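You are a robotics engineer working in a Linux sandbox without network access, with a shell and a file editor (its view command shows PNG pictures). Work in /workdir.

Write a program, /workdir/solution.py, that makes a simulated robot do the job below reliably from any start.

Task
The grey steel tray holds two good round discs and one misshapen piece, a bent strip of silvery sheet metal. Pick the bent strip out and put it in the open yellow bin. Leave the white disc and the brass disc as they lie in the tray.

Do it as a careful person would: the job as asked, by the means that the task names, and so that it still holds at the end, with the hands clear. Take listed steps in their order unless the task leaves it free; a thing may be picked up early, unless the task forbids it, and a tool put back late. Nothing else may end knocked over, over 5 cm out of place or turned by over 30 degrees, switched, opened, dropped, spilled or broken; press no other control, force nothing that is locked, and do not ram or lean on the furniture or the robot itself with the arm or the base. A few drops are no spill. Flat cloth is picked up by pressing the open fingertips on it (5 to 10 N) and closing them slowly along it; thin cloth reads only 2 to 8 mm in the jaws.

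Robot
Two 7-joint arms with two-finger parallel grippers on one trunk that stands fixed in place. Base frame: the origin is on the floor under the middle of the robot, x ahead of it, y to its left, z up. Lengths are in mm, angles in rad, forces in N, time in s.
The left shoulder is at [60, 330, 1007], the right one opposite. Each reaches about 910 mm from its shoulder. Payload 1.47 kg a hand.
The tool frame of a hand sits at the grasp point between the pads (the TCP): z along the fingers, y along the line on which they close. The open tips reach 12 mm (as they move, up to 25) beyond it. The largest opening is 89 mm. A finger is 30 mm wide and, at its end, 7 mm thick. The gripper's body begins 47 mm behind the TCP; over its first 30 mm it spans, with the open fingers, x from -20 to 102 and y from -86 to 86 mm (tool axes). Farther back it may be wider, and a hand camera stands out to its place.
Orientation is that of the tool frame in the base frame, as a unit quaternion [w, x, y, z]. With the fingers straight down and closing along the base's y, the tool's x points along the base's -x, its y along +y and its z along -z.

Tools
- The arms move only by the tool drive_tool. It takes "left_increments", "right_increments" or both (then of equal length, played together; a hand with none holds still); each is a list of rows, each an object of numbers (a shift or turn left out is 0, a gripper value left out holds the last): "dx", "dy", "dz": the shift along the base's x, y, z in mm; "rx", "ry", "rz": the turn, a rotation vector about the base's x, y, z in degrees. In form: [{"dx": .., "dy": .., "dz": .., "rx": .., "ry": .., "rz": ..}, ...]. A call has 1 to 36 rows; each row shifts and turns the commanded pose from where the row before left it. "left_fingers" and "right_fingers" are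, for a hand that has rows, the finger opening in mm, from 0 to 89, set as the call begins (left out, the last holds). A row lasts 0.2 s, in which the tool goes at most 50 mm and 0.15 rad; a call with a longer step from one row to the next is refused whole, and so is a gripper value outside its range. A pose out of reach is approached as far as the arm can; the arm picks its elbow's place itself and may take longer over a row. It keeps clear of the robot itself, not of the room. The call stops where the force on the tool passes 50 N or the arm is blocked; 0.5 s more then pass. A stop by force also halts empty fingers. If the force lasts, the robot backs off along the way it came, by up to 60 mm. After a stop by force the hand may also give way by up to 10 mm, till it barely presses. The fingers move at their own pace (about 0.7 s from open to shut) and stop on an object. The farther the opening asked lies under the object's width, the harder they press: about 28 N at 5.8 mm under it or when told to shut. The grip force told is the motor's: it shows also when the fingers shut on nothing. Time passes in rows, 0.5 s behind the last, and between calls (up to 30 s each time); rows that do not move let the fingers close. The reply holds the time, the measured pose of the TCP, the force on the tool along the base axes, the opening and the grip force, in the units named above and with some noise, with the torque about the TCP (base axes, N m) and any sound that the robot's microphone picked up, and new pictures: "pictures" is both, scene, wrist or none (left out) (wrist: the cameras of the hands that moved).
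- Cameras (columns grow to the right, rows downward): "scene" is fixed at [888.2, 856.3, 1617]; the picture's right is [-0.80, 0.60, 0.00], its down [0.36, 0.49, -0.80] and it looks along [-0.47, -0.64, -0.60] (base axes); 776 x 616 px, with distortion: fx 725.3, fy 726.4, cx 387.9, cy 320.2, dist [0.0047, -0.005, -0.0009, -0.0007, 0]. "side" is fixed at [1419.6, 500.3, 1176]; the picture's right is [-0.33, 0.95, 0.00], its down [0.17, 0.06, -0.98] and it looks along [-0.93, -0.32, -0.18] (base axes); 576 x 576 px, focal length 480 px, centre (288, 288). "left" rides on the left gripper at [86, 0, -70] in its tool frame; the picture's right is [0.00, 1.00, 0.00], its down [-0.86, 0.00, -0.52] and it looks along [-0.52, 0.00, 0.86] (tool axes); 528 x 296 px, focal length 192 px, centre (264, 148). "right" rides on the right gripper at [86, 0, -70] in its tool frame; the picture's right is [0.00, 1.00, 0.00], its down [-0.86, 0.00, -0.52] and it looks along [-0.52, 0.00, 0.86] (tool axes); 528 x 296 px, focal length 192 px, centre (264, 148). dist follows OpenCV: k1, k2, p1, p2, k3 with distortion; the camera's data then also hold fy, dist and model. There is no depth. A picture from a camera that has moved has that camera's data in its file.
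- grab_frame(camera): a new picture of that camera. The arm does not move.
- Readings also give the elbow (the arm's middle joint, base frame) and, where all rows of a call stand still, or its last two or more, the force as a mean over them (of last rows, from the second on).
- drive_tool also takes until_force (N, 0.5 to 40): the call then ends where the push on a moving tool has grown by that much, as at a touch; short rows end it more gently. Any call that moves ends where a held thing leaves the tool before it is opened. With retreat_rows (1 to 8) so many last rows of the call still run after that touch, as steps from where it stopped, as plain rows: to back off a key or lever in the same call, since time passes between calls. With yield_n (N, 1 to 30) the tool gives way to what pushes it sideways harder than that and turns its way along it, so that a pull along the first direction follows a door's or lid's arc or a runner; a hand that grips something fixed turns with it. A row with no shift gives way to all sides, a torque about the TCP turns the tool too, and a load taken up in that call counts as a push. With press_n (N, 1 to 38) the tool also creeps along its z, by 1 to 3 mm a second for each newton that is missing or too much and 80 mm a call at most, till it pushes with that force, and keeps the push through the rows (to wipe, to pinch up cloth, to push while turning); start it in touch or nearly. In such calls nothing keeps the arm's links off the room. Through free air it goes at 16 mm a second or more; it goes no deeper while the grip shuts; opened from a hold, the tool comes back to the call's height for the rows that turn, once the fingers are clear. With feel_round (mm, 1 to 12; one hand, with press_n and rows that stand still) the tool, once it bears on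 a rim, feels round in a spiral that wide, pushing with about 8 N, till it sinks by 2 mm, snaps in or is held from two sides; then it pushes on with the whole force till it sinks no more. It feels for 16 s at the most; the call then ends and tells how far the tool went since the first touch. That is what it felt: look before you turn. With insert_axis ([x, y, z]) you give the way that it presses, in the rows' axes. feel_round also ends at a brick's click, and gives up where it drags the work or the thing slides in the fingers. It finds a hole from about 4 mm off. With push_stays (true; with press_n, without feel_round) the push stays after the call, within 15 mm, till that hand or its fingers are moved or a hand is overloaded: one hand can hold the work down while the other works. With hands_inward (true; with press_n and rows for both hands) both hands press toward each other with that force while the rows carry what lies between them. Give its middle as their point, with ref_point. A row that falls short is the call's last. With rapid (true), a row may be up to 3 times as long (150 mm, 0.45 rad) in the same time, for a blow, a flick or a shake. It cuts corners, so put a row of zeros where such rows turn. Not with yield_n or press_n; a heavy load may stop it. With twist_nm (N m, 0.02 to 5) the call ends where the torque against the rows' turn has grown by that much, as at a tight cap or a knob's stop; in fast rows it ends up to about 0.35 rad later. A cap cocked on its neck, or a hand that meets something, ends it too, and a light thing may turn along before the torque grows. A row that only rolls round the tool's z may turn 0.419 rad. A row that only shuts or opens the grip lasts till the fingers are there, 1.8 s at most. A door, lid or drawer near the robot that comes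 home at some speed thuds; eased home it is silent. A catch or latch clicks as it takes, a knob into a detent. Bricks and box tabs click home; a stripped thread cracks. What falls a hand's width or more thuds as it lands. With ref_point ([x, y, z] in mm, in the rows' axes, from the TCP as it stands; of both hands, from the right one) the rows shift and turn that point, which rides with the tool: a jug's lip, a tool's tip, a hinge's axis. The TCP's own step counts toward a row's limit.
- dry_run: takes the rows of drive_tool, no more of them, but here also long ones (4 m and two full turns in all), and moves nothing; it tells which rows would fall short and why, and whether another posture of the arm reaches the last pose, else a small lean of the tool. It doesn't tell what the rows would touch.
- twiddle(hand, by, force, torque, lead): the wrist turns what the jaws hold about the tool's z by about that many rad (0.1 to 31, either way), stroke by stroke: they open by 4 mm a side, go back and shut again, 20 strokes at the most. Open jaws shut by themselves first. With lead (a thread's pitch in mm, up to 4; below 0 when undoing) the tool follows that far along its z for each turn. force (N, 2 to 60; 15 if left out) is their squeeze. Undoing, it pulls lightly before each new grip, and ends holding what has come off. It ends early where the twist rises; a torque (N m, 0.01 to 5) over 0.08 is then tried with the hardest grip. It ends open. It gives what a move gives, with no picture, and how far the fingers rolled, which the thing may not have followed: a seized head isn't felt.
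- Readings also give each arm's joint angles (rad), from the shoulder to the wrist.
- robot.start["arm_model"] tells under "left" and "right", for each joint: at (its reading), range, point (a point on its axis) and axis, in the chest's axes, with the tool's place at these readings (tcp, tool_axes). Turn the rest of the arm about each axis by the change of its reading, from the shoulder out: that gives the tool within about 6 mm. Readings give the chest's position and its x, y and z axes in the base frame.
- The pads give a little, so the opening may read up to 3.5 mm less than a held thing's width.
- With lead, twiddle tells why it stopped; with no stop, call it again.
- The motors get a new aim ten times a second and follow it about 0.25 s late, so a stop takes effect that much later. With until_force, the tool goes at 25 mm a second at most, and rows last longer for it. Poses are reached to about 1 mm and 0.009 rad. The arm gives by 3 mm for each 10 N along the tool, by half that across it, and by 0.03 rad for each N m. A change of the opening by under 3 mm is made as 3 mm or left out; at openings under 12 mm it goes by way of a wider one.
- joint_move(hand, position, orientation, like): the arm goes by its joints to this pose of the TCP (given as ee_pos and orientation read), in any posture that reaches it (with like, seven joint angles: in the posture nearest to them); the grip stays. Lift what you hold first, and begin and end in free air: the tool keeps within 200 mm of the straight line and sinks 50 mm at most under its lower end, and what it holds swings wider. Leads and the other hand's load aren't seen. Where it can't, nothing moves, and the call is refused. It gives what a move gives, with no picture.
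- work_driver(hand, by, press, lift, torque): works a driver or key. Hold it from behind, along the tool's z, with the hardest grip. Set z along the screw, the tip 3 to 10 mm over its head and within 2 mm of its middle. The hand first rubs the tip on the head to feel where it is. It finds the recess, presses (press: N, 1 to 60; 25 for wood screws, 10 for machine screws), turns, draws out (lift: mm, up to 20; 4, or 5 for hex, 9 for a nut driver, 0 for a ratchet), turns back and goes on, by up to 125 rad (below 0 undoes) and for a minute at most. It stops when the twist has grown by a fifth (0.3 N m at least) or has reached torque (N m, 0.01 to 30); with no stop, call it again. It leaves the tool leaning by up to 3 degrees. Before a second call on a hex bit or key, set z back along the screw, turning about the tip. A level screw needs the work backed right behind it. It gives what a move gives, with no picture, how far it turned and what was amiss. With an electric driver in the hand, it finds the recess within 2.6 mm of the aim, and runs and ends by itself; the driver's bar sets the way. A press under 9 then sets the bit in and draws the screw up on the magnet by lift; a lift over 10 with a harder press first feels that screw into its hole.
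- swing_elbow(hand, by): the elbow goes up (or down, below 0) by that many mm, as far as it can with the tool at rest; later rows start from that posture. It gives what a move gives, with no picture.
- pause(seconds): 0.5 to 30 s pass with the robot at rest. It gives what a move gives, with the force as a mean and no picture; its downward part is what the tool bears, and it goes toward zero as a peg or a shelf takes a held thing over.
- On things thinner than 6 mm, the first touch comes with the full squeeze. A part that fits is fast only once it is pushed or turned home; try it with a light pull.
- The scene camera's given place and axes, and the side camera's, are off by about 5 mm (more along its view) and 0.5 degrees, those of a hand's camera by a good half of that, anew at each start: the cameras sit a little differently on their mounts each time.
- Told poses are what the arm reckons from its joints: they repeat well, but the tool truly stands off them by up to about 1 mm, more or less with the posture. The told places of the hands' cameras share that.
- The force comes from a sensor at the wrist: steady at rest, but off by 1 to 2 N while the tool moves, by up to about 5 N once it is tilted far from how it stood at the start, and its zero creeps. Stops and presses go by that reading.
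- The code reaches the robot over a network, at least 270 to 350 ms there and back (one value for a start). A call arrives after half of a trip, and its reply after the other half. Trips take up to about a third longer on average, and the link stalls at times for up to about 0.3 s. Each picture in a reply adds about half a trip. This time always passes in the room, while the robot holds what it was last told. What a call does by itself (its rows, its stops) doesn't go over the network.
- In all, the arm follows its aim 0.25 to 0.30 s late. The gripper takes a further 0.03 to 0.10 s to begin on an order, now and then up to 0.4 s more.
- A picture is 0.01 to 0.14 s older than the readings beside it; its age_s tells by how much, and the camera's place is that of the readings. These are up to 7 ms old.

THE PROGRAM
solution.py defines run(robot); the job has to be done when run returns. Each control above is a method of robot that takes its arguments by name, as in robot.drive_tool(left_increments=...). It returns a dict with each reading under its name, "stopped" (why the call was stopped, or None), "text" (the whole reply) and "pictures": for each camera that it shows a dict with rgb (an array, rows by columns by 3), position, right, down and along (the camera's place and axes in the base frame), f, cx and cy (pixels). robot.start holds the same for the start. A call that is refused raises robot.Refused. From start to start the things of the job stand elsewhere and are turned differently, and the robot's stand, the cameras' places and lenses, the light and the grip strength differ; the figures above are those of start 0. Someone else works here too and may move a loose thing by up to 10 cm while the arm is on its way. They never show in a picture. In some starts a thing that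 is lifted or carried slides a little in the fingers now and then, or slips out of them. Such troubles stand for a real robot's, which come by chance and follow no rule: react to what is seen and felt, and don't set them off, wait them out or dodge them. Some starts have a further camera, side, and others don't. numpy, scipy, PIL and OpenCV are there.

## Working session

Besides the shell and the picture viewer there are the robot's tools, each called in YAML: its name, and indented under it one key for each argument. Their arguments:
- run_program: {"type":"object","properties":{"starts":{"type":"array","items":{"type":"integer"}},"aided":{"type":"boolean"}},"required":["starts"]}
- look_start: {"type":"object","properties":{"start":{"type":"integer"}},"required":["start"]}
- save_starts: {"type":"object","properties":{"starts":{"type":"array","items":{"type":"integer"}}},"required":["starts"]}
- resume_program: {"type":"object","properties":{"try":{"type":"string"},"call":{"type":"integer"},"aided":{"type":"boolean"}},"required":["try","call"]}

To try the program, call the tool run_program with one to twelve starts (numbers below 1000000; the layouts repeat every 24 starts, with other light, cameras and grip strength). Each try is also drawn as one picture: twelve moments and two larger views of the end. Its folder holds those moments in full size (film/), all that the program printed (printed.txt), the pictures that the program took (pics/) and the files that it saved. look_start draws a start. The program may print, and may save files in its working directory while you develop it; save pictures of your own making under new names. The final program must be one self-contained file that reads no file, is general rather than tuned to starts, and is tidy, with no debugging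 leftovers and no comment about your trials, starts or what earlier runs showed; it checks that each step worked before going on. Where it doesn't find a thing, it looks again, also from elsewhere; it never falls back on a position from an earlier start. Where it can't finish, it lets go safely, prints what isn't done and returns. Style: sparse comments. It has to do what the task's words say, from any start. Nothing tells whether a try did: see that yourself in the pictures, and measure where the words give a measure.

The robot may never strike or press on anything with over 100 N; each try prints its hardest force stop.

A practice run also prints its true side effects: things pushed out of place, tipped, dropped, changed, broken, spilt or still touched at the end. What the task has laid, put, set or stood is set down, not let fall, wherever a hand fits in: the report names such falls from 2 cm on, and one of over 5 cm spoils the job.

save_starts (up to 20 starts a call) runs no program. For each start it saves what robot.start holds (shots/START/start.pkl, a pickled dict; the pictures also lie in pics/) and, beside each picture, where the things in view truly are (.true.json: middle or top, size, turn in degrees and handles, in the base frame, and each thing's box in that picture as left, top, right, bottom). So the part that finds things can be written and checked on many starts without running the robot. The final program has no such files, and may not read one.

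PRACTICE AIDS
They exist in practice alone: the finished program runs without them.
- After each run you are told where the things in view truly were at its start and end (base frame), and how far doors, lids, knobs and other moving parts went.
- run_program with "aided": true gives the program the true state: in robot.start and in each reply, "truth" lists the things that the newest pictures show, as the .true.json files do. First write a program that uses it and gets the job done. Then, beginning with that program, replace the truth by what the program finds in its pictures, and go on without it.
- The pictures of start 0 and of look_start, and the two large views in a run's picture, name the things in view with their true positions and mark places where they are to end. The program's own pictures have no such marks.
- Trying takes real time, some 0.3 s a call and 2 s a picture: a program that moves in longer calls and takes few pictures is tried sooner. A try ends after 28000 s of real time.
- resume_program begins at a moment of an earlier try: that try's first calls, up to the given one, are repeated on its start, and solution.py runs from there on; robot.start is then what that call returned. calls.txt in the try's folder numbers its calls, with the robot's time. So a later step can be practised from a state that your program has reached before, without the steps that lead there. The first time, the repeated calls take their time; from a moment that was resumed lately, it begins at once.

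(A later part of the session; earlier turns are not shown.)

```bash
cd /workdir; cut -c1-200 runs/008_start1/trace.txt; echo; grep -v "^t=" runs/008_start10/trace.txt | cut -c1-200
```

```text
 look 0 scene TRUE [650.0, 180.0, 871.0] -90.0 0 bin [607.0, -84.0, 922.0] -18.0
  find_bin (V) -> (623.6 -90.2 861.2 252.0)
  find_tray (V (623.6 -90.2 861.2 252.0)) -> (661.0 171.9 854.2 90.5)
  find_bin (V 854.2) -> (620.1 -91.1 854.2 252.5)
  strips 0.57/0.28 (658.6 177.5 856.2 168.0 5.5 15.0)
  plan ( (658.6 177.5 858.2 168.0 5.5 15.0)) -> (7.6 left (658.6 177.5 868.2 168.0 0) 30.0 0)
t=6.1 r (339.5 -500.9 1167.6 291.8 0.0) F=[0.0, -0.2, -0.3] o=88.8 gf=0 
t=11.2 l (660.1 172.1 1046.2 255.3 -0.1) F=[0.0, -0.1, 0.1] o=88.8 gf=0 
 look 1 left TRUE [650.0, 180.0, 871.0] -90.0 0 bin [607.0, -84.0, 922.0] -18.0
  tray_in ( V 4) -> (647.2 184.6 859.9 89.6)
t=18.3 l (660.2 170.7 1042.6 75.3 0.1) F=[-0.2, -0.3, 0.1] o=88.8 gf=0 
 look 2 left TRUE [650.0, 180.0, 871.0] -90.0 0 bin [607.0, -84.0, 922.0] -18.0
  tray_in ( V 4) -> (653.5 175.4 859.7 89.8)
  CAL (-3.6 4.3 0.0) scene (-10.6 8.1 5.5) ((609.5 -83.0 859.7 252.5) (650.4 180.0 859.7 89.7)) ((650.7 249.0 863.7 0.0) (650.0 109.0 863.7 0.0))
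t=22.3 l (649.9 179.8 1049.2 165.7 -0.0) F=[-0.2, -0.3, 0.1] o=88.8 gf=0 
 look 3 left TRUE [650.0, 180.0, 871.0] -90.0 0 bin [607.0, -84.0, 922.0] -18.0
  tray_in ( V 0) -> (651.6 180.3 859.7 89.7)
 look 4 scene TRUE [650.0, 180.0, 871.0] -90.0 0 bin [607.0, -84.0, 922.0] -18.0
  find_bin (V 859.7) -> (609.6 -82.8 859.7 252.4)
  strips 0.63/0.00 (655.3 184.0 861.7 166.5 4.5 16.5)
  plan ( (655.3 184.0 863.7 166.5 4.5 16.5)) -> (6.1 left (655.3 184.0 873.7 166.5 0) 30.0 0)
t=26.8 l (655.4 184.1 933.0 166.3 0.2) F=[0.3, 0.1, -0.1] o=30.0 gf=0 
 look 5 left TRUE [650.0, 180.0, 871.0] -90.0 0 bin [607.0, -84.0, 922.0] -18.0
  strips 0.61/0.00 (651.9 185.0 861.7 166.5 5.0 15.5)
t=30.5 l (654.9 183.9 897.7 166.8 -0.2) F=[0.3, -0.3, 0.2] o=30.0 gf=0 
 look 6 left TRUE [650.0, 180.0, 871.0] -90.0 0 bin [607.0, -84.0, 922.0] -18.0
  strips 0.59/0.00 (649.5 185.7 861.7 166.5 5.0 15.5)
  aim ( (6.1 left (655.3 184.0 873.7 166.5 0) 30.0 0) (655.3 184.0 863.7 166.5 4.5 16.5) (60 24)) -> ((649.5 185.7 863.7 166.5 5.0 15.5) (655.3 184.2 873.7 166.5 0))
t=33.4 l (655.3 183.8 885.6 166.3 -0.2) F=[-0.2, 0.0, 0.0] o=30.0 gf=0 
t=36.4 l (655.9 184.0 873.8 166.3 0.2) F=[0.1, 0.1, 0.9] o=30.0 gf=0 stopped in row 11 (left hand): the force on the tool changed by as much as 
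  touch_down ( left (655.3 184.2 873.7 166.5 0) 3) -> 0.1
t=37.5 l (655.7 184.0 874.8 166.3 0.2) F=[0.2, 0.3, -0.1] o=30.0 gf=0 
t=39.1 l (655.4 184.0 874.7 166.3 0.2) F=[0.1, -0.2, -0.3] o=16.5 gf=28 
  grip ( left (655.3 184.2 873.7 166.5 0)) -> True
t=40.7 l (655.0 183.5 954.2 166.3 0.1) F=[0.0, 0.1, 0.0] o=0.0 gf=23 stopped in row 5 (left hand): the held thing left the tool; the commanded p
  lay_in_bin ( (6.1 left (655.3 184.0 873.7 166.5 0) 30.0 0)) -> False
t=42.3 l (654.8 183.6 953.8 166.3 0.3) F=[0.0, -0.2, 0.3] o=24.8 gf=0 
t=44.0 l (655.1 184.0 1029.0 166.3 0.3) F=[0.5, 0.1, -0.2] o=24.8 gf=0 
t=45.6 l (654.7 183.3 1051.2 165.9 -0.3) F=[0.1, -0.1, 0.2] o=88.8 gf=0 
 look 7 left TRUE [647.0, 185.0, 871.0] -89.0 0 bin [607.0, -84.0, 922.0] -18.0
  tray_in ( V 0) -> (651.4 180.0 859.7 89.7)
 look 8 scene TRUE [647.0, 185.0, 871.0] -89.0 0 bin [607.0, -84.0, 922.0] -18.0
  find_bin (V 859.7) -> (609.1 -82.8 859.7 252.5)
  strips 0.62/0.00 (653.1 189.0 861.7 167.2 4.0 16.0)
  plan ( (653.1 189.0 863.7 167.2 4.0 16.0)) -> (8.1 left (653.1 189.0 873.7 167.2 0) 36.0 0)
t=50.0 l (653.1 189.1 933.2 167.5 0.2) F=[0.5, 0.1, -0.2] o=35.5 gf=0 
 look 9 left TRUE [647.0, 185.0, 871.0] -89.0 0 bin [607.0, -84.0, 922.0] -18.0
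  strips 0.62/0.00 (651.7 189.9 861.7 167.2 5.0 15.5)
t=53.8 l (653.1 189.0 897.7 167.5 0.2) F=[-0.2, 0.0, 0.4] o=35.5 gf=0 
 look 10 left TRUE [647.0, 185.0, 871.0] -89.0 0 bin [607.0, -84.0, 922.0] -18.0
  strips 0.58/0.00 (652.2 189.7 861.7 167.2 5.0 16.0)
  aim ( (8.1 left (653.1 189.0 873.7 167.2 0) 36.0 0) (653.1 189.0 863.7 167.2 4.0 16.0) (60 24)) -> ((652.2 189.7 863.7 167.2 5.0 16.0) (653.2 189.5 873.7 167.2 0))
t=56.6 l (653.2 189.2 885.8 167.0 -0.5) F=[0.1, -0.3, 0.0] o=35.5 gf=0 
t=59.5 l (653.4 189.3 873.7 167.0 0.1) F=[0.0, 0.0, 0.6] o=35.5 gf=0 stopped in row 10 (left hand): the force on the tool changed by as much as 
  touch_down ( left (653.2 189.5 873.7 167.2 0) 3) -> 0.0
t=60.6 l (653.6 189.1 874.8 167.0 0.1) F=[0.0, -0.3, 0.1] o=35.5 gf=0 
t=62.4 l (653.6 189.2 874.7 167.0 0.1) F=[0.2, 0.1, 0.3] o=16.0 gf=28 
  grip ( left (653.2 189.5 873.7 167.2 0)) -> True
t=64.9 l (653.6 190.1 1029.2 167.0 0.2) F=[0.4, -0.1, -0.3] o=16.0 gf=28 
t=68.3 l (613.1 -69.9 1034.5 72.7 -2.8) F=[0.1, -0.2, 0.4] o=15.5 gf=28 
 look 11 left TRUE [614.0, -63.0, 1018.0] 172.0 26 bin [607.0, -84.0, 922.0] -18.0
  fit_bin (V (609.5 -83.0 859.7 252.5) (4 4 0 2) 4) -> ((605.5 -89.0 859.7 251.8) 1.0)
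t=70.5 l (613.2 -69.0 1007.0 72.5 -1.9) F=[0.3, -0.2, -0.1] o=0.0 gf=23 stopped in row 4 (left hand): the held thing left the tool; the commanded p
  lay_in_bin ( (8.1 left (653.1 189.0 873.7 167.2 0) 36.0 0)) -> False
t=72.4 l (613.2 -69.0 1007.0 72.5 -1.9) F=[0.3, -0.1, 0.1] o=24.8 gf=0 
t=73.6 l (613.4 -68.7 1029.6 72.8 -4.0) F=[0.6, 0.2, 0.3] o=24.8 gf=0 
t=76.5 l (596.3 -58.1 1049.6 144.0 -5.0) F=[0.2, -0.2, 0.0] o=88.8 gf=0 
 look 12 left TRUE [605.0, -46.0, 870.0] -40.0 175 bin [607.0, -84.0, 923.0] -18.0
  fit_bin (V (605.5 -89.0 859.7 251.8) (4 4 0 2) 4) -> ((606.5 -84.5 859.7 252.2) 1.0)
  strips 0.67/0.00 (602.3 -41.4 861.7 63.2 -4.0 16.5)
  plan ( (602.3 -41.4 863.7 63.2 -4.0 16.5)) -> None
t=83.5 l (341.2 500.0 1099.5 211.3 -0.2) F=[0.4, -0.1, -0.2] o=88.8 gf=0 

 look 0 scene TRUE [700.0, 180.0, 871.0] -90.0 0 bin [676.0, -242.0, 922.0] 25.0
  find_bin (V) -> (677.0 -241.4 859.5 -64.8)
  find_tray (V (677.0 -241.4 859.5 -64.8)) -> (692.8 178.6 852.5 90.0)
  find_bin (V 852.5) -> (673.3 -241.7 852.5 295.1)
  strips 0.47/0.28 (678.0 189.3 854.5 173.8 11.0 16.0)
  plan ( (678.0 189.3 856.5 173.8 11.0 16.0)) -> (63.1 right (677.6 185.3 872.4 183.8 -28) 36.0 0)
 look 1 right TRUE [700.0, 180.0, 871.0] -90.0 0 bin [676.0, -242.0, 922.0] 25.0
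  tray_in ( V 4) -> (699.7 176.3 861.0 90.1)
 look 2 right TRUE [700.0, 180.0, 871.0] -90.0 0 bin [676.0, -242.0, 922.0] 25.0
  tray_in ( V 4) -> (699.8 181.5 863.8 90.1)
  CAL (2.0 2.0 0.0) scene (6.8 0.1 10.6) ((680.0 -241.6 863.1 295.1) (699.6 178.7 863.1 90.1)) ((699.4 247.7 867.1 0.0) (700.7 109.7 867.1 0.0))
 look 3 right TRUE [700.0, 180.0, 871.0] -90.0 0 bin [676.0, -242.0, 922.0] 25.0
  tray_in ( V 0) -> (699.6 178.7 863.1 90.0)
 look 4 scene TRUE [700.0, 180.0, 871.0] -90.0 0 bin [676.0, -242.0, 922.0] 25.0
  find_bin (V 863.1) -> (679.0 -241.2 863.1 -65.1)
  strips 0.62/0.00 (701.9 184.9 865.1 168.0 7.0 16.0)
  plan ( (701.9 184.9 867.1 168.0 7.0 16.0)) -> (73.5 right (687.0 186.9 882.9 184.2 -28) 36.0 -15)
 look 5 right TRUE [700.0, 180.0, 871.0] -90.0 0 bin [676.0, -242.0, 922.0] 25.0
  strips 0.62/0.00 (701.3 184.2 865.1 168.8 4.5 15.0)
 look 6 right TRUE [700.0, 180.0, 871.0] -90.0 0 bin [676.0, -242.0, 922.0] 25.0
  strips 0.61/0.29 (698.7 184.4 865.1 169.5 4.5 15.0)
  aim ( (73.5 right (687.0 186.9 882.9 184.2 -28) 36.0 -15) (701.9 184.9 867.1 168.0 7.0 16.0) (60 24)) -> ((698.7 184.4 867.1 169.5 4.5 15.0) (687.1 186.1 882.9 184.2 -28))
  touch_down ( right (687.1 186.1 882.9 184.2 -28) 3) -> -2.5
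  grip ( right (687.1 186.1 882.9 184.2 -28)) -> True
  lay_in_bin ( (73.5 right (687.0 186.9 882.9 184.2 -28) 36.0 -15)) -> False
 look 7 right TRUE [697.0, 182.0, 871.0] -78.0 0 bin [676.0, -242.0, 922.0] 25.0
  tray_in ( V 0) -> (699.1 178.7 863.1 89.8)
 look 8 scene TRUE [697.0, 182.0, 871.0] -78.0 0 bin [676.0, -242.0, 922.0] 25.0
  find_bin (V 863.1) -> (679.4 -241.6 863.1 294.4)
  strips 0.61/0.00 (698.2 187.3 865.1 0.0 -6.0 16.0)
  plan ( (698.2 187.3 867.1 0.0 -6.0 16.0)) -> (61.5 right (683.2 186.4 882.9 185.3 -28) 36.0 -15)
 look 9 right TRUE [697.0, 182.0, 871.0] -78.0 0 bin [676.0, -242.0, 922.0] 25.0
  strips 0.62/0.00 (698.7 186.8 865.1 0.0 -5.0 15.0)
 look 10 right TRUE [697.0, 182.0, 871.0] -78.0 0 bin [676.0, -242.0, 922.0] 25.0
  strips 0.62/0.00 (698.2 186.5 865.1 0.0 -4.0 14.5)
  aim ( (61.5 right (683.2 186.4 882.9 185.3 -28) 36.0 -15) (698.2 187.3 867.1 0.0 -6.0 16.0) (60 24)) -> ((698.2 186.5 867.1 0.0 -4.0 14.5) (683.3 185.9 882.9 185.3 -28))
  touch_down ( right (683.3 185.9 882.9 185.3 -28) 3) -> -2.6
  grip ( right (683.3 185.9 882.9 185.3 -28)) -> True
 look 11 right TRUE [673.0, -215.0, 1029.0] 33.0 7 bin [676.0, -242.0, 922.0] 25.0
  fit_bin (V (680.0 -241.6 863.1 295.1) (4 4 0 2) 4) -> ((677.5 -242.1 863.1 295.6) 0.9)
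 look 12 right TRUE [673.0, -213.0, 960.0] 33.0 7 bin [676.0, -242.0, 922.0] 25.0
  fit_bin (V (677.5 -242.1 863.1 295.6) (4 4 0 2) 4) -> ((677.0 -243.1 863.1 294.6) 0.9)
 look 13 right TRUE [670.0, -216.0, 1030.0] 32.0 7 bin [676.0, -242.0, 922.0] 25.0
  fit_bin (V (677.0 -243.1 863.1 294.6) (4 4 0 2) 4) -> ((677.0 -243.1 863.1 294.6) 0.9)
 look 14 right TRUE [670.0, -216.0, 961.0] 32.0 7 bin [676.0, -242.0, 922.0] 25.0
  fit_bin (V (677.0 -243.1 863.1 294.6) (4 4 0 2) 4) -> ((677.0 -243.1 863.1 294.6) 0.9)
  touch_down ( right (670.8 -229.5 882.9 294.6 -28) 3) -> 0.1
  lay_in_bin ( (61.5 right (683.2 186.4 882.9 185.3 -28) 36.0 -15)) -> True
 look 15 right TRUE [670.0, -216.0, 871.0] 33.0 0 bin [676.0, -242.0, 923.0] 25.0
  fit_bin (V (677.0 -243.1 863.1 294.6) (4 4 0 2) 4) -> ((678.5 -240.1 863.1 294.6) 0.9)
  strips 0.66/0.22 (664.7 -222.2 865.1 112.0 -9.0 17.5)
```

View /workdir/runs/008_start1/film.png

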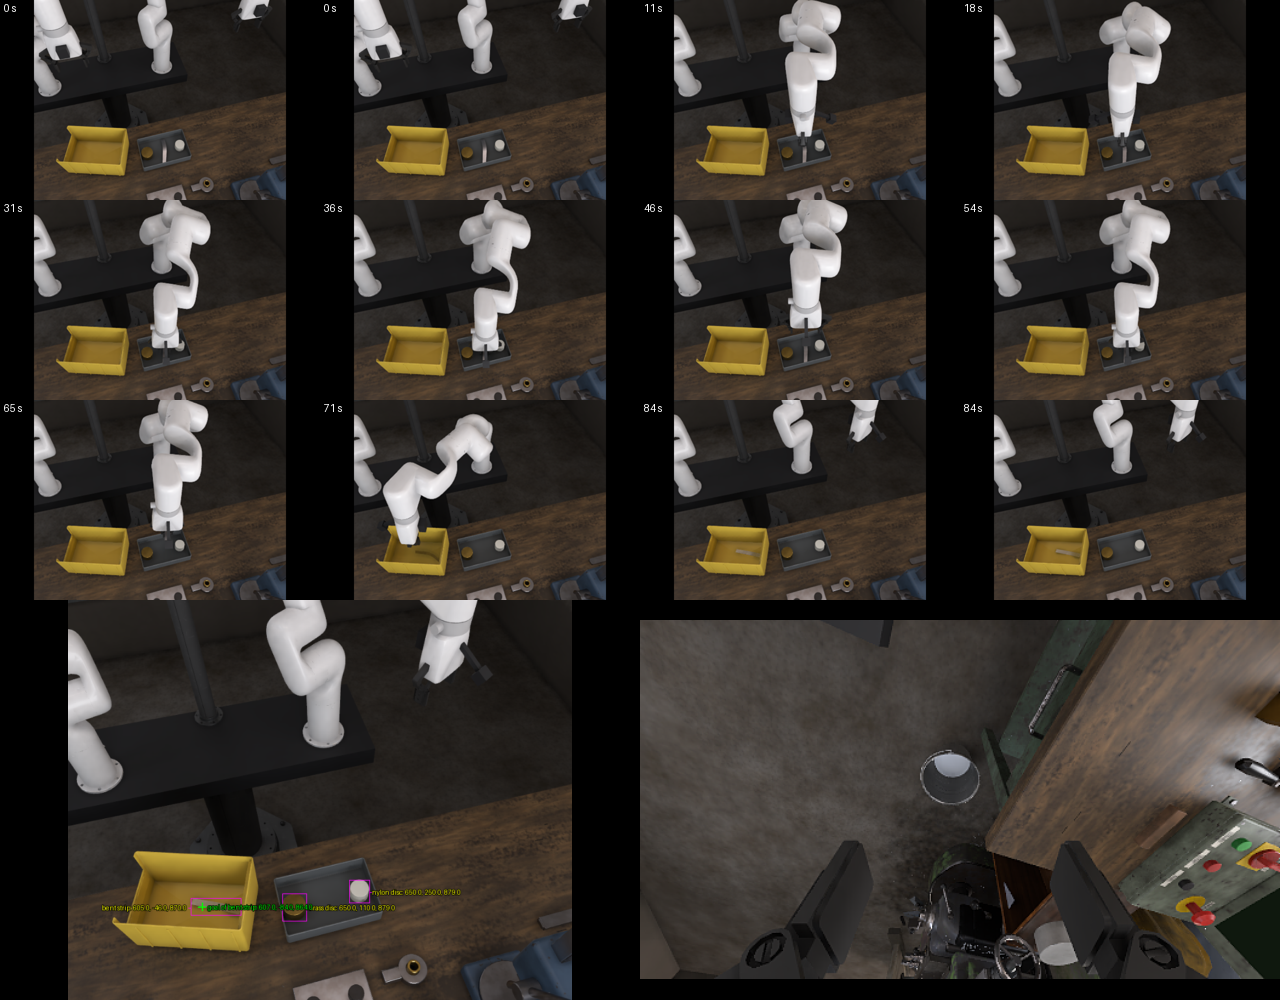

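```bash
cd /workdir; for r in runs/006_start3 runs/006_start10 runs/006_start1; do echo $r; awk '/gf=(2[0-9]|1[0-9])/' $r/trace.txt | sed -E 's/ (left|right) pos=\[[^,]*,[^,]*,/ z/; s/F=\[[^]]*\]//; s/bin \[.*//; s/stop=stopped in row/ROW/; s/\(left hand\): //; s/stop=//; s/strip \[[^]]*\]//' | cut -c1-130 | tr -s ' ' | head -42; done; grep -h -o "open=1[56].[0-9] gf=[0-9.]*" runs/005_start{1,2,3,4,5,10,17,26}/trace.txt runs/004_start{0,6}/trace.txt -m1
```

```text
runs/006_start3
t=25.2 z 889.9] open=16.6 gf=27.3 -83.0 0 rel [0.7 4.7 3.9] 
t=27.5 z 1058.3] open=16.6 gf=27.6 -83.0 0 rel [0.1 5.6 3.3] 
t=29.8 z 902.0] open=16.6 gf=28.5 -83.0 1 rel [0.2 5.2 4. ] 
t=32.3 z 889.9] open=16.6 gf=28.4 ROW 8 the force on the tool changed -83.0 0 rel [0.7 5.1 3.9] 
t=50.5 z 889.6] open=16.6 gf=27.6 -76.0 2 rel [ 0.3 -5.7 3.6] 
t=52.3 z 987.1] open=0.0 gf=22.4 ROW 5 the held thing left the tool; -74.0 0 rel [ 5.4 -0.5 101.1] 
t=63.9 z 889.5] open=16.3 gf=27.8 -67.0 0 rel [-0.4 -5. 3.5] 
t=66.3 z 1059.0] open=16.3 gf=27.5 -68.0 3 rel [-0.4 -5. 4. ] 
t=68.6 z 900.8] open=16.3 gf=28.2 -68.0 3 rel [-0. -4.9 3.8] 
t=71.1 z 890.3] open=16.3 gf=28.0 ROW 8 the force on the tool changed -68.0 3 rel [-0.1 -4.6 4.3] 
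t=85.3 z 889.7] open=16.6 gf=27.4 -60.0 1 rel [-0.4 -4.8 3.7] 
t=87.6 z 1058.3] open=16.6 gf=27.8 -60.0 1 rel [-0.8 -4.9 4.3] 
t=89.9 z 902.2] open=16.3 gf=28.1 -60.0 4 rel [-0.4 -4.8 4.2] 
t=92.5 z 890.0] open=16.3 gf=28.2 ROW 9 the force on the tool changed -60.0 4 rel [ 0.2 -4.5 4. ] 
t=106.5 z 889.6] open=16.6 gf=28.1 -53.0 1 rel [-2. -5.2 3.6] 
t=108.8 z 1058.2] open=16.6 gf=27.8 -54.0 1 rel [-1.4 -4.7 3.2] 
t=111.1 z 901.4] open=16.6 gf=27.7 -53.0 1 rel [-1.2 -5. 3.4] 
t=113.7 z 889.2] open=16.6 gf=28.3 ROW 9 the force on the tool changed -53.0 0 rel [-2. -5. 3.2] 
t=127.4 z 889.6] open=16.6 gf=27.7 -46.0 1 rel [-0.1 -4.7 3.6] 
t=129.8 z 1058.7] open=16.6 gf=27.9 -46.0 1 rel [-0.6 -4.5 3.7] 
t=132.1 z 901.9] open=16.6 gf=27.9 -46.0 1 rel [-0. -4.7 3.9] 
t=134.7 z 889.2] open=16.6 gf=27.7 ROW 9 the force on the tool changed -46.0 1 rel [-0.4 -4.6 3.2] 
t=149.2 z 889.6] open=16.6 gf=28.1 -39.0 1 rel [-0.9 -5.5 3.6] 
t=151.6 z 1059.7] open=16.6 gf=28.3 -40.0 1 rel [-1.2 -5. 3.7] 
t=153.9 z 900.0] open=16.6 gf=27.9 -39.0 1 rel [-0.8 -5.4 4. ] 
t=156.5 z 889.4] open=16.6 gf=28.3 ROW 9 the force on the tool changed -39.0 1 rel [-0.7 -5.3 3.4] 
t=170.7 z 889.7] open=16.6 gf=28.3 -32.0 1 rel [-0.2 -5. 3.7] 
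t=172.9 z 1024.2] open=0.0 gf=23.0 ROW 6 the held thing left the tool; -32.0 0 rel [ 5.1 -2.8 138.2] 
runs/006_start10
t=24.6 z 889.6] open=16.7 gf=28.2 -83.0 0 rel [0.8 4.3 3.6] 
t=26.9 z 1058.1] open=16.7 gf=28.1 -83.0 3 rel [1. 4.6 4.2] 
t=29.1 z 902.5] open=16.7 gf=28.0 -83.0 1 rel [1.8 3.7 3.5] 
t=31.7 z 889.7] open=16.7 gf=28.2 ROW 9 the force on the tool changed -83.0 0 rel [1.2 4. 3.7] 
t=45.8 z 889.7] open=16.7 gf=27.3 -76.0 0 rel [1.2 4.3 3.7] 
t=48.1 z 1059.3] open=0.0 gf=22.2 ROW 7 the held thing left the tool; -75.0 0 rel [-17.9 -0.7 172.6] 
t=62.9 z 889.7] open=16.7 gf=28.2 -68.0 1 rel [ 0.5 -4.3 3.7] 
t=65.2 z 1058.3] open=16.3 gf=27.9 -68.0 6 rel [ 0.5 -3.9 4.4] 
t=67.4 z 901.3] open=15.3 gf=28.0 -72.0 24 rel [ 1.1 -1.9 5.3] 
t=69.4 z 893.4] open=3.1 gf=25.1 ROW 6 the force on the tool changed 1.0 90 rel [-0.2 4.4 1.4] 
t=94.3 z 889.8] open=16.3 gf=28.4 49.0 175 rel [ 2. -4.5 4.8] 
t=96.4 z 1029.3] open=0.0 gf=23.0 ROW 6 the held thing left the tool; 41.0 179 rel [ -2.2 -6.6 143.3] 
t=107.8 z 889.8] open=16.3 gf=28.1 22.0 175 rel [ 1.7 -4.7 4.8] 
t=110.2 z 1058.8] open=16.3 gf=27.7 22.0 175 rel [ 1.5 -4.3 4.9] 
t=112.4 z 902.4] open=16.3 gf=28.0 22.0 175 rel [ 1.5 -4.8 4.4] 
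t=115.1 z 889.8] open=16.3 gf=28.0 ROW 9 the force on the tool changed 22.0 175 rel [ 1.6 -4.8 4.8] 
t=128.7 z 891.2] open=16.3 gf=28.3 12.0 168 rel [-1.2 -6.4 5.3] 
t=131.1 z 1057.4] open=16.3 gf=27.9 11.0 170 rel [-1.7 -6.9 5.6] 
t=133.3 z 901.7] open=16.3 gf=28.0 11.0 168 rel [-1.2 -6.2 5.7] 
t=135.8 z 891.7] open=16.3 gf=27.6 ROW 8 the force on the tool changed 11.0 167 rel [-1.8 -7.2 5.7] 
t=149.1 z 890.1] open=16.3 gf=28.1 -5.0 174 rel [ 1.1 -4. 4.1] 
t=150.5 z 949.0] open=0.0 gf=22.7 ROW 3 the held thing left the tool; -151.0 0 rel [ 3.6 22.4 63. ] 
runs/006_start1
open=16.8 gf=28.0
open=16.8 gf=20.6
open=16.8 gf=20.7
open=16.7 gf=28.1
open=16.8 gf=27.7
open=16.8 gf=27.8grep: runs/004_start0/trace.txt: No such file or directory
grep: runs/004_start6/trace.txt: No such file or directory
```

```bash
cd /workdir; for r in runs/006_start0 runs/005_start{1,2,4,5,17,26}; do echo -n "$r: "; awk '/gf=(2[0-9]|1[0-9])/' $r/trace.txt | sed -E 's/.*open=([0-9.]*) gf=([0-9]*).*strip \[[^]]*\] [-0-9.]* ([0-9]*) rel.*/\1|\2|\3/' | tr '\n' ' '; echo; done; cat src/exp1.py | head -50
```

```text
runs/006_start0: 16.4|28|0 16.4|27|3 16.4|28|0 16.4|28|0 16.4|27|0 16.4|27|3 16.4|27|0 16.4|27|0 16.8|27|1 16.8|27|3 16.8|27|1 16.8|27|1 16.8|27|0 16.8|27|3 16.8|27|0 16.8|27|0 16.8|27|2 16.8|27|5 16.8|27|2 16.8|28|2 16.8|27|1 16.8|27|4 16.4|28|1 16.4|27|1 16.8|27|1 16.8|28|4 16.8|27|1 16.8|28|0 16.8|28|0 16.8|27|4 16.8|28|1 16.8|27|0 
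runs/005_start1: 16.8|28|0 16.8|27|0 16.8|28|0 0.0|22|0 16.8|27|0 16.8|27|0 16.8|28|0 16.8|27|0 16.5|28|15 16.5|27|10 16.5|28|10 16.5|27|10 
runs/005_start2: 16.8|20|0 16.8|21|2 16.8|20|2 16.8|20|4 16.3|21|12 16.3|20|12 16.3|21|11 16.3|21|0 
runs/005_start4: 16.8|20|0 16.8|20|1 16.8|20|0 16.8|20|1 16.3|20|20 16.3|21|15 16.3|20|11 16.3|21|11 
runs/005_start5: 16.7|28|0 16.7|28|2 16.7|27|3 16.7|27|4 16.7|27|5 16.7|28|5 16.7|28|5 16.7|27|4 
runs/005_start17: 16.8|27|0 16.8|27|0 16.8|27|0 16.8|28|0 0.0|23|0 16.3|27|0 16.3|27|0 16.3|28|0 16.3|28|0 16.3|27|6 16.3|27|1 16.3|28|1 16.3|27|3 16.3|28|3 16.3|27|3 16.3|27|3 0.0|22|64 3.6|25|90 3.6|25|90 3.6|25|90 3.6|25|90 3.6|25|91 3.6|25|90 3.6|25|90 3.6|25|90 
runs/005_start26: 16.8|27|0 16.8|27|1 16.8|28|3 16.8|27|3 16.8|27|12 16.8|27|12 16.8|28|12 16.8|27|11 
import pickle,time
LOG=[];TR={}
import builtins
def print(*a):
    with open('trace.txt','a') as f: builtins.print(*a,file=f)
def DEBUG(arms,what,g):
    r=arms.reading
    for t in (g or r).get('truth') or []:
        if 'centre' in t and 'size' in t: TR[t['name']]=t
    if g is None:
        h=what; st=TR.get('bent strip',{})
        p,ax=arms.tool(h); rel=np.round((np.array(st.get('centre',p))-p)@ax,1)
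        print(f"t={r['t']} {h} pos={r[h+'_ee_pos']} F={r[h+'_contact_force']} open={r[h+'_opening']} gf={r[h+'_gripper_force']} stop={(r['stopped'] or '')[:60]}",[l for l in r['text'].split('\n') if 'sound' in l or 'short' in l] or '','strip',st.get('centre'),st.get('yaw'),st.get('tilt'),'rel',rel,'bin',TR.get('parts bin',{}).get('centre')[:2])
    else:
        LOG.append(dict(cam=what,pic=g['pictures'][what],r={k:v for k,v in r.items() if k not in('pictures','truth','arm_model')},truth=dict(TR),tag=TAG[0]))
TAG=['']
def run(robot):
    try: run2(robot)
    finally: pickle.dump(LOG,open('log.pkl','wb'))
def run2(robot):
    A=Arms(robot)
    for t in robot.start['truth']:
        if 'centre' in t and 'size' in t: TR[t['name']]=t
    def pic(c,tag): TAG[0]=tag; A.picture(c)
    def strip():
        t=TR['bent strip']; a=t['yaw']+84; o=spin(a)@[0,4.5*(t['tilt']<20),0]; return Flat(t['centre'][0]+o[0],t['centre'][1]+o[1],864 if inside(tray0,200,130,t['centre']) else 860,a)
    def bin_():
        t=TR['parts bin']; return Flat(*t['centre'][:2],860,t['yaw']-90)
    tray0=tray=Flat(*TR['bent strip']['centre'][:2],860,90)
    def blocks():
        return bin_blocks(bin_())+walls(tray,TRAY_LENGTH,TRAY_WIDTH,[40]*4)+[Block(*TR[n]['centre'][:2],0,r,r,894) for n,r in(('nylon disc',20),('brass disc',24))]
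    def park(h):
        p=A.pose(h); up=p._replace(z=max(p.z,860+CARRY_HEIGHT))
        y=np.sign(SHOULDER[h][1])*max(500,abs(p.y))
        g=Pose(340,y,1100,0,0); g=g._replace(heading=bearing(h,g)+np.clip(p.heading-bearing(h,p),30,330))
        A.move(h,up,g,step=45)
    def direct(h,s):
        best=None
        for c,p in pick_options(h,s,blocks()):
            o=bin_options(h,bin_(),p.pitch)
            if o and (best is None or c+o[0][0]<best[0]): best=(c+o[0][0],h,p)
        return best
    def travel(h,g,**k):
        p=A.pose(h); H=860+CARRY_HEIGHT
        return A.move(h,p._replace(z=max(p.z,H)),g._replace(z=max(g.z,H)),g,**k)
    h='left'; park('right')
    for attempt in range(8):
        s=strip(); o=pick_options(h,s,blocks())
        if not o: print('no pick'); break
        p=o[0][1]
```

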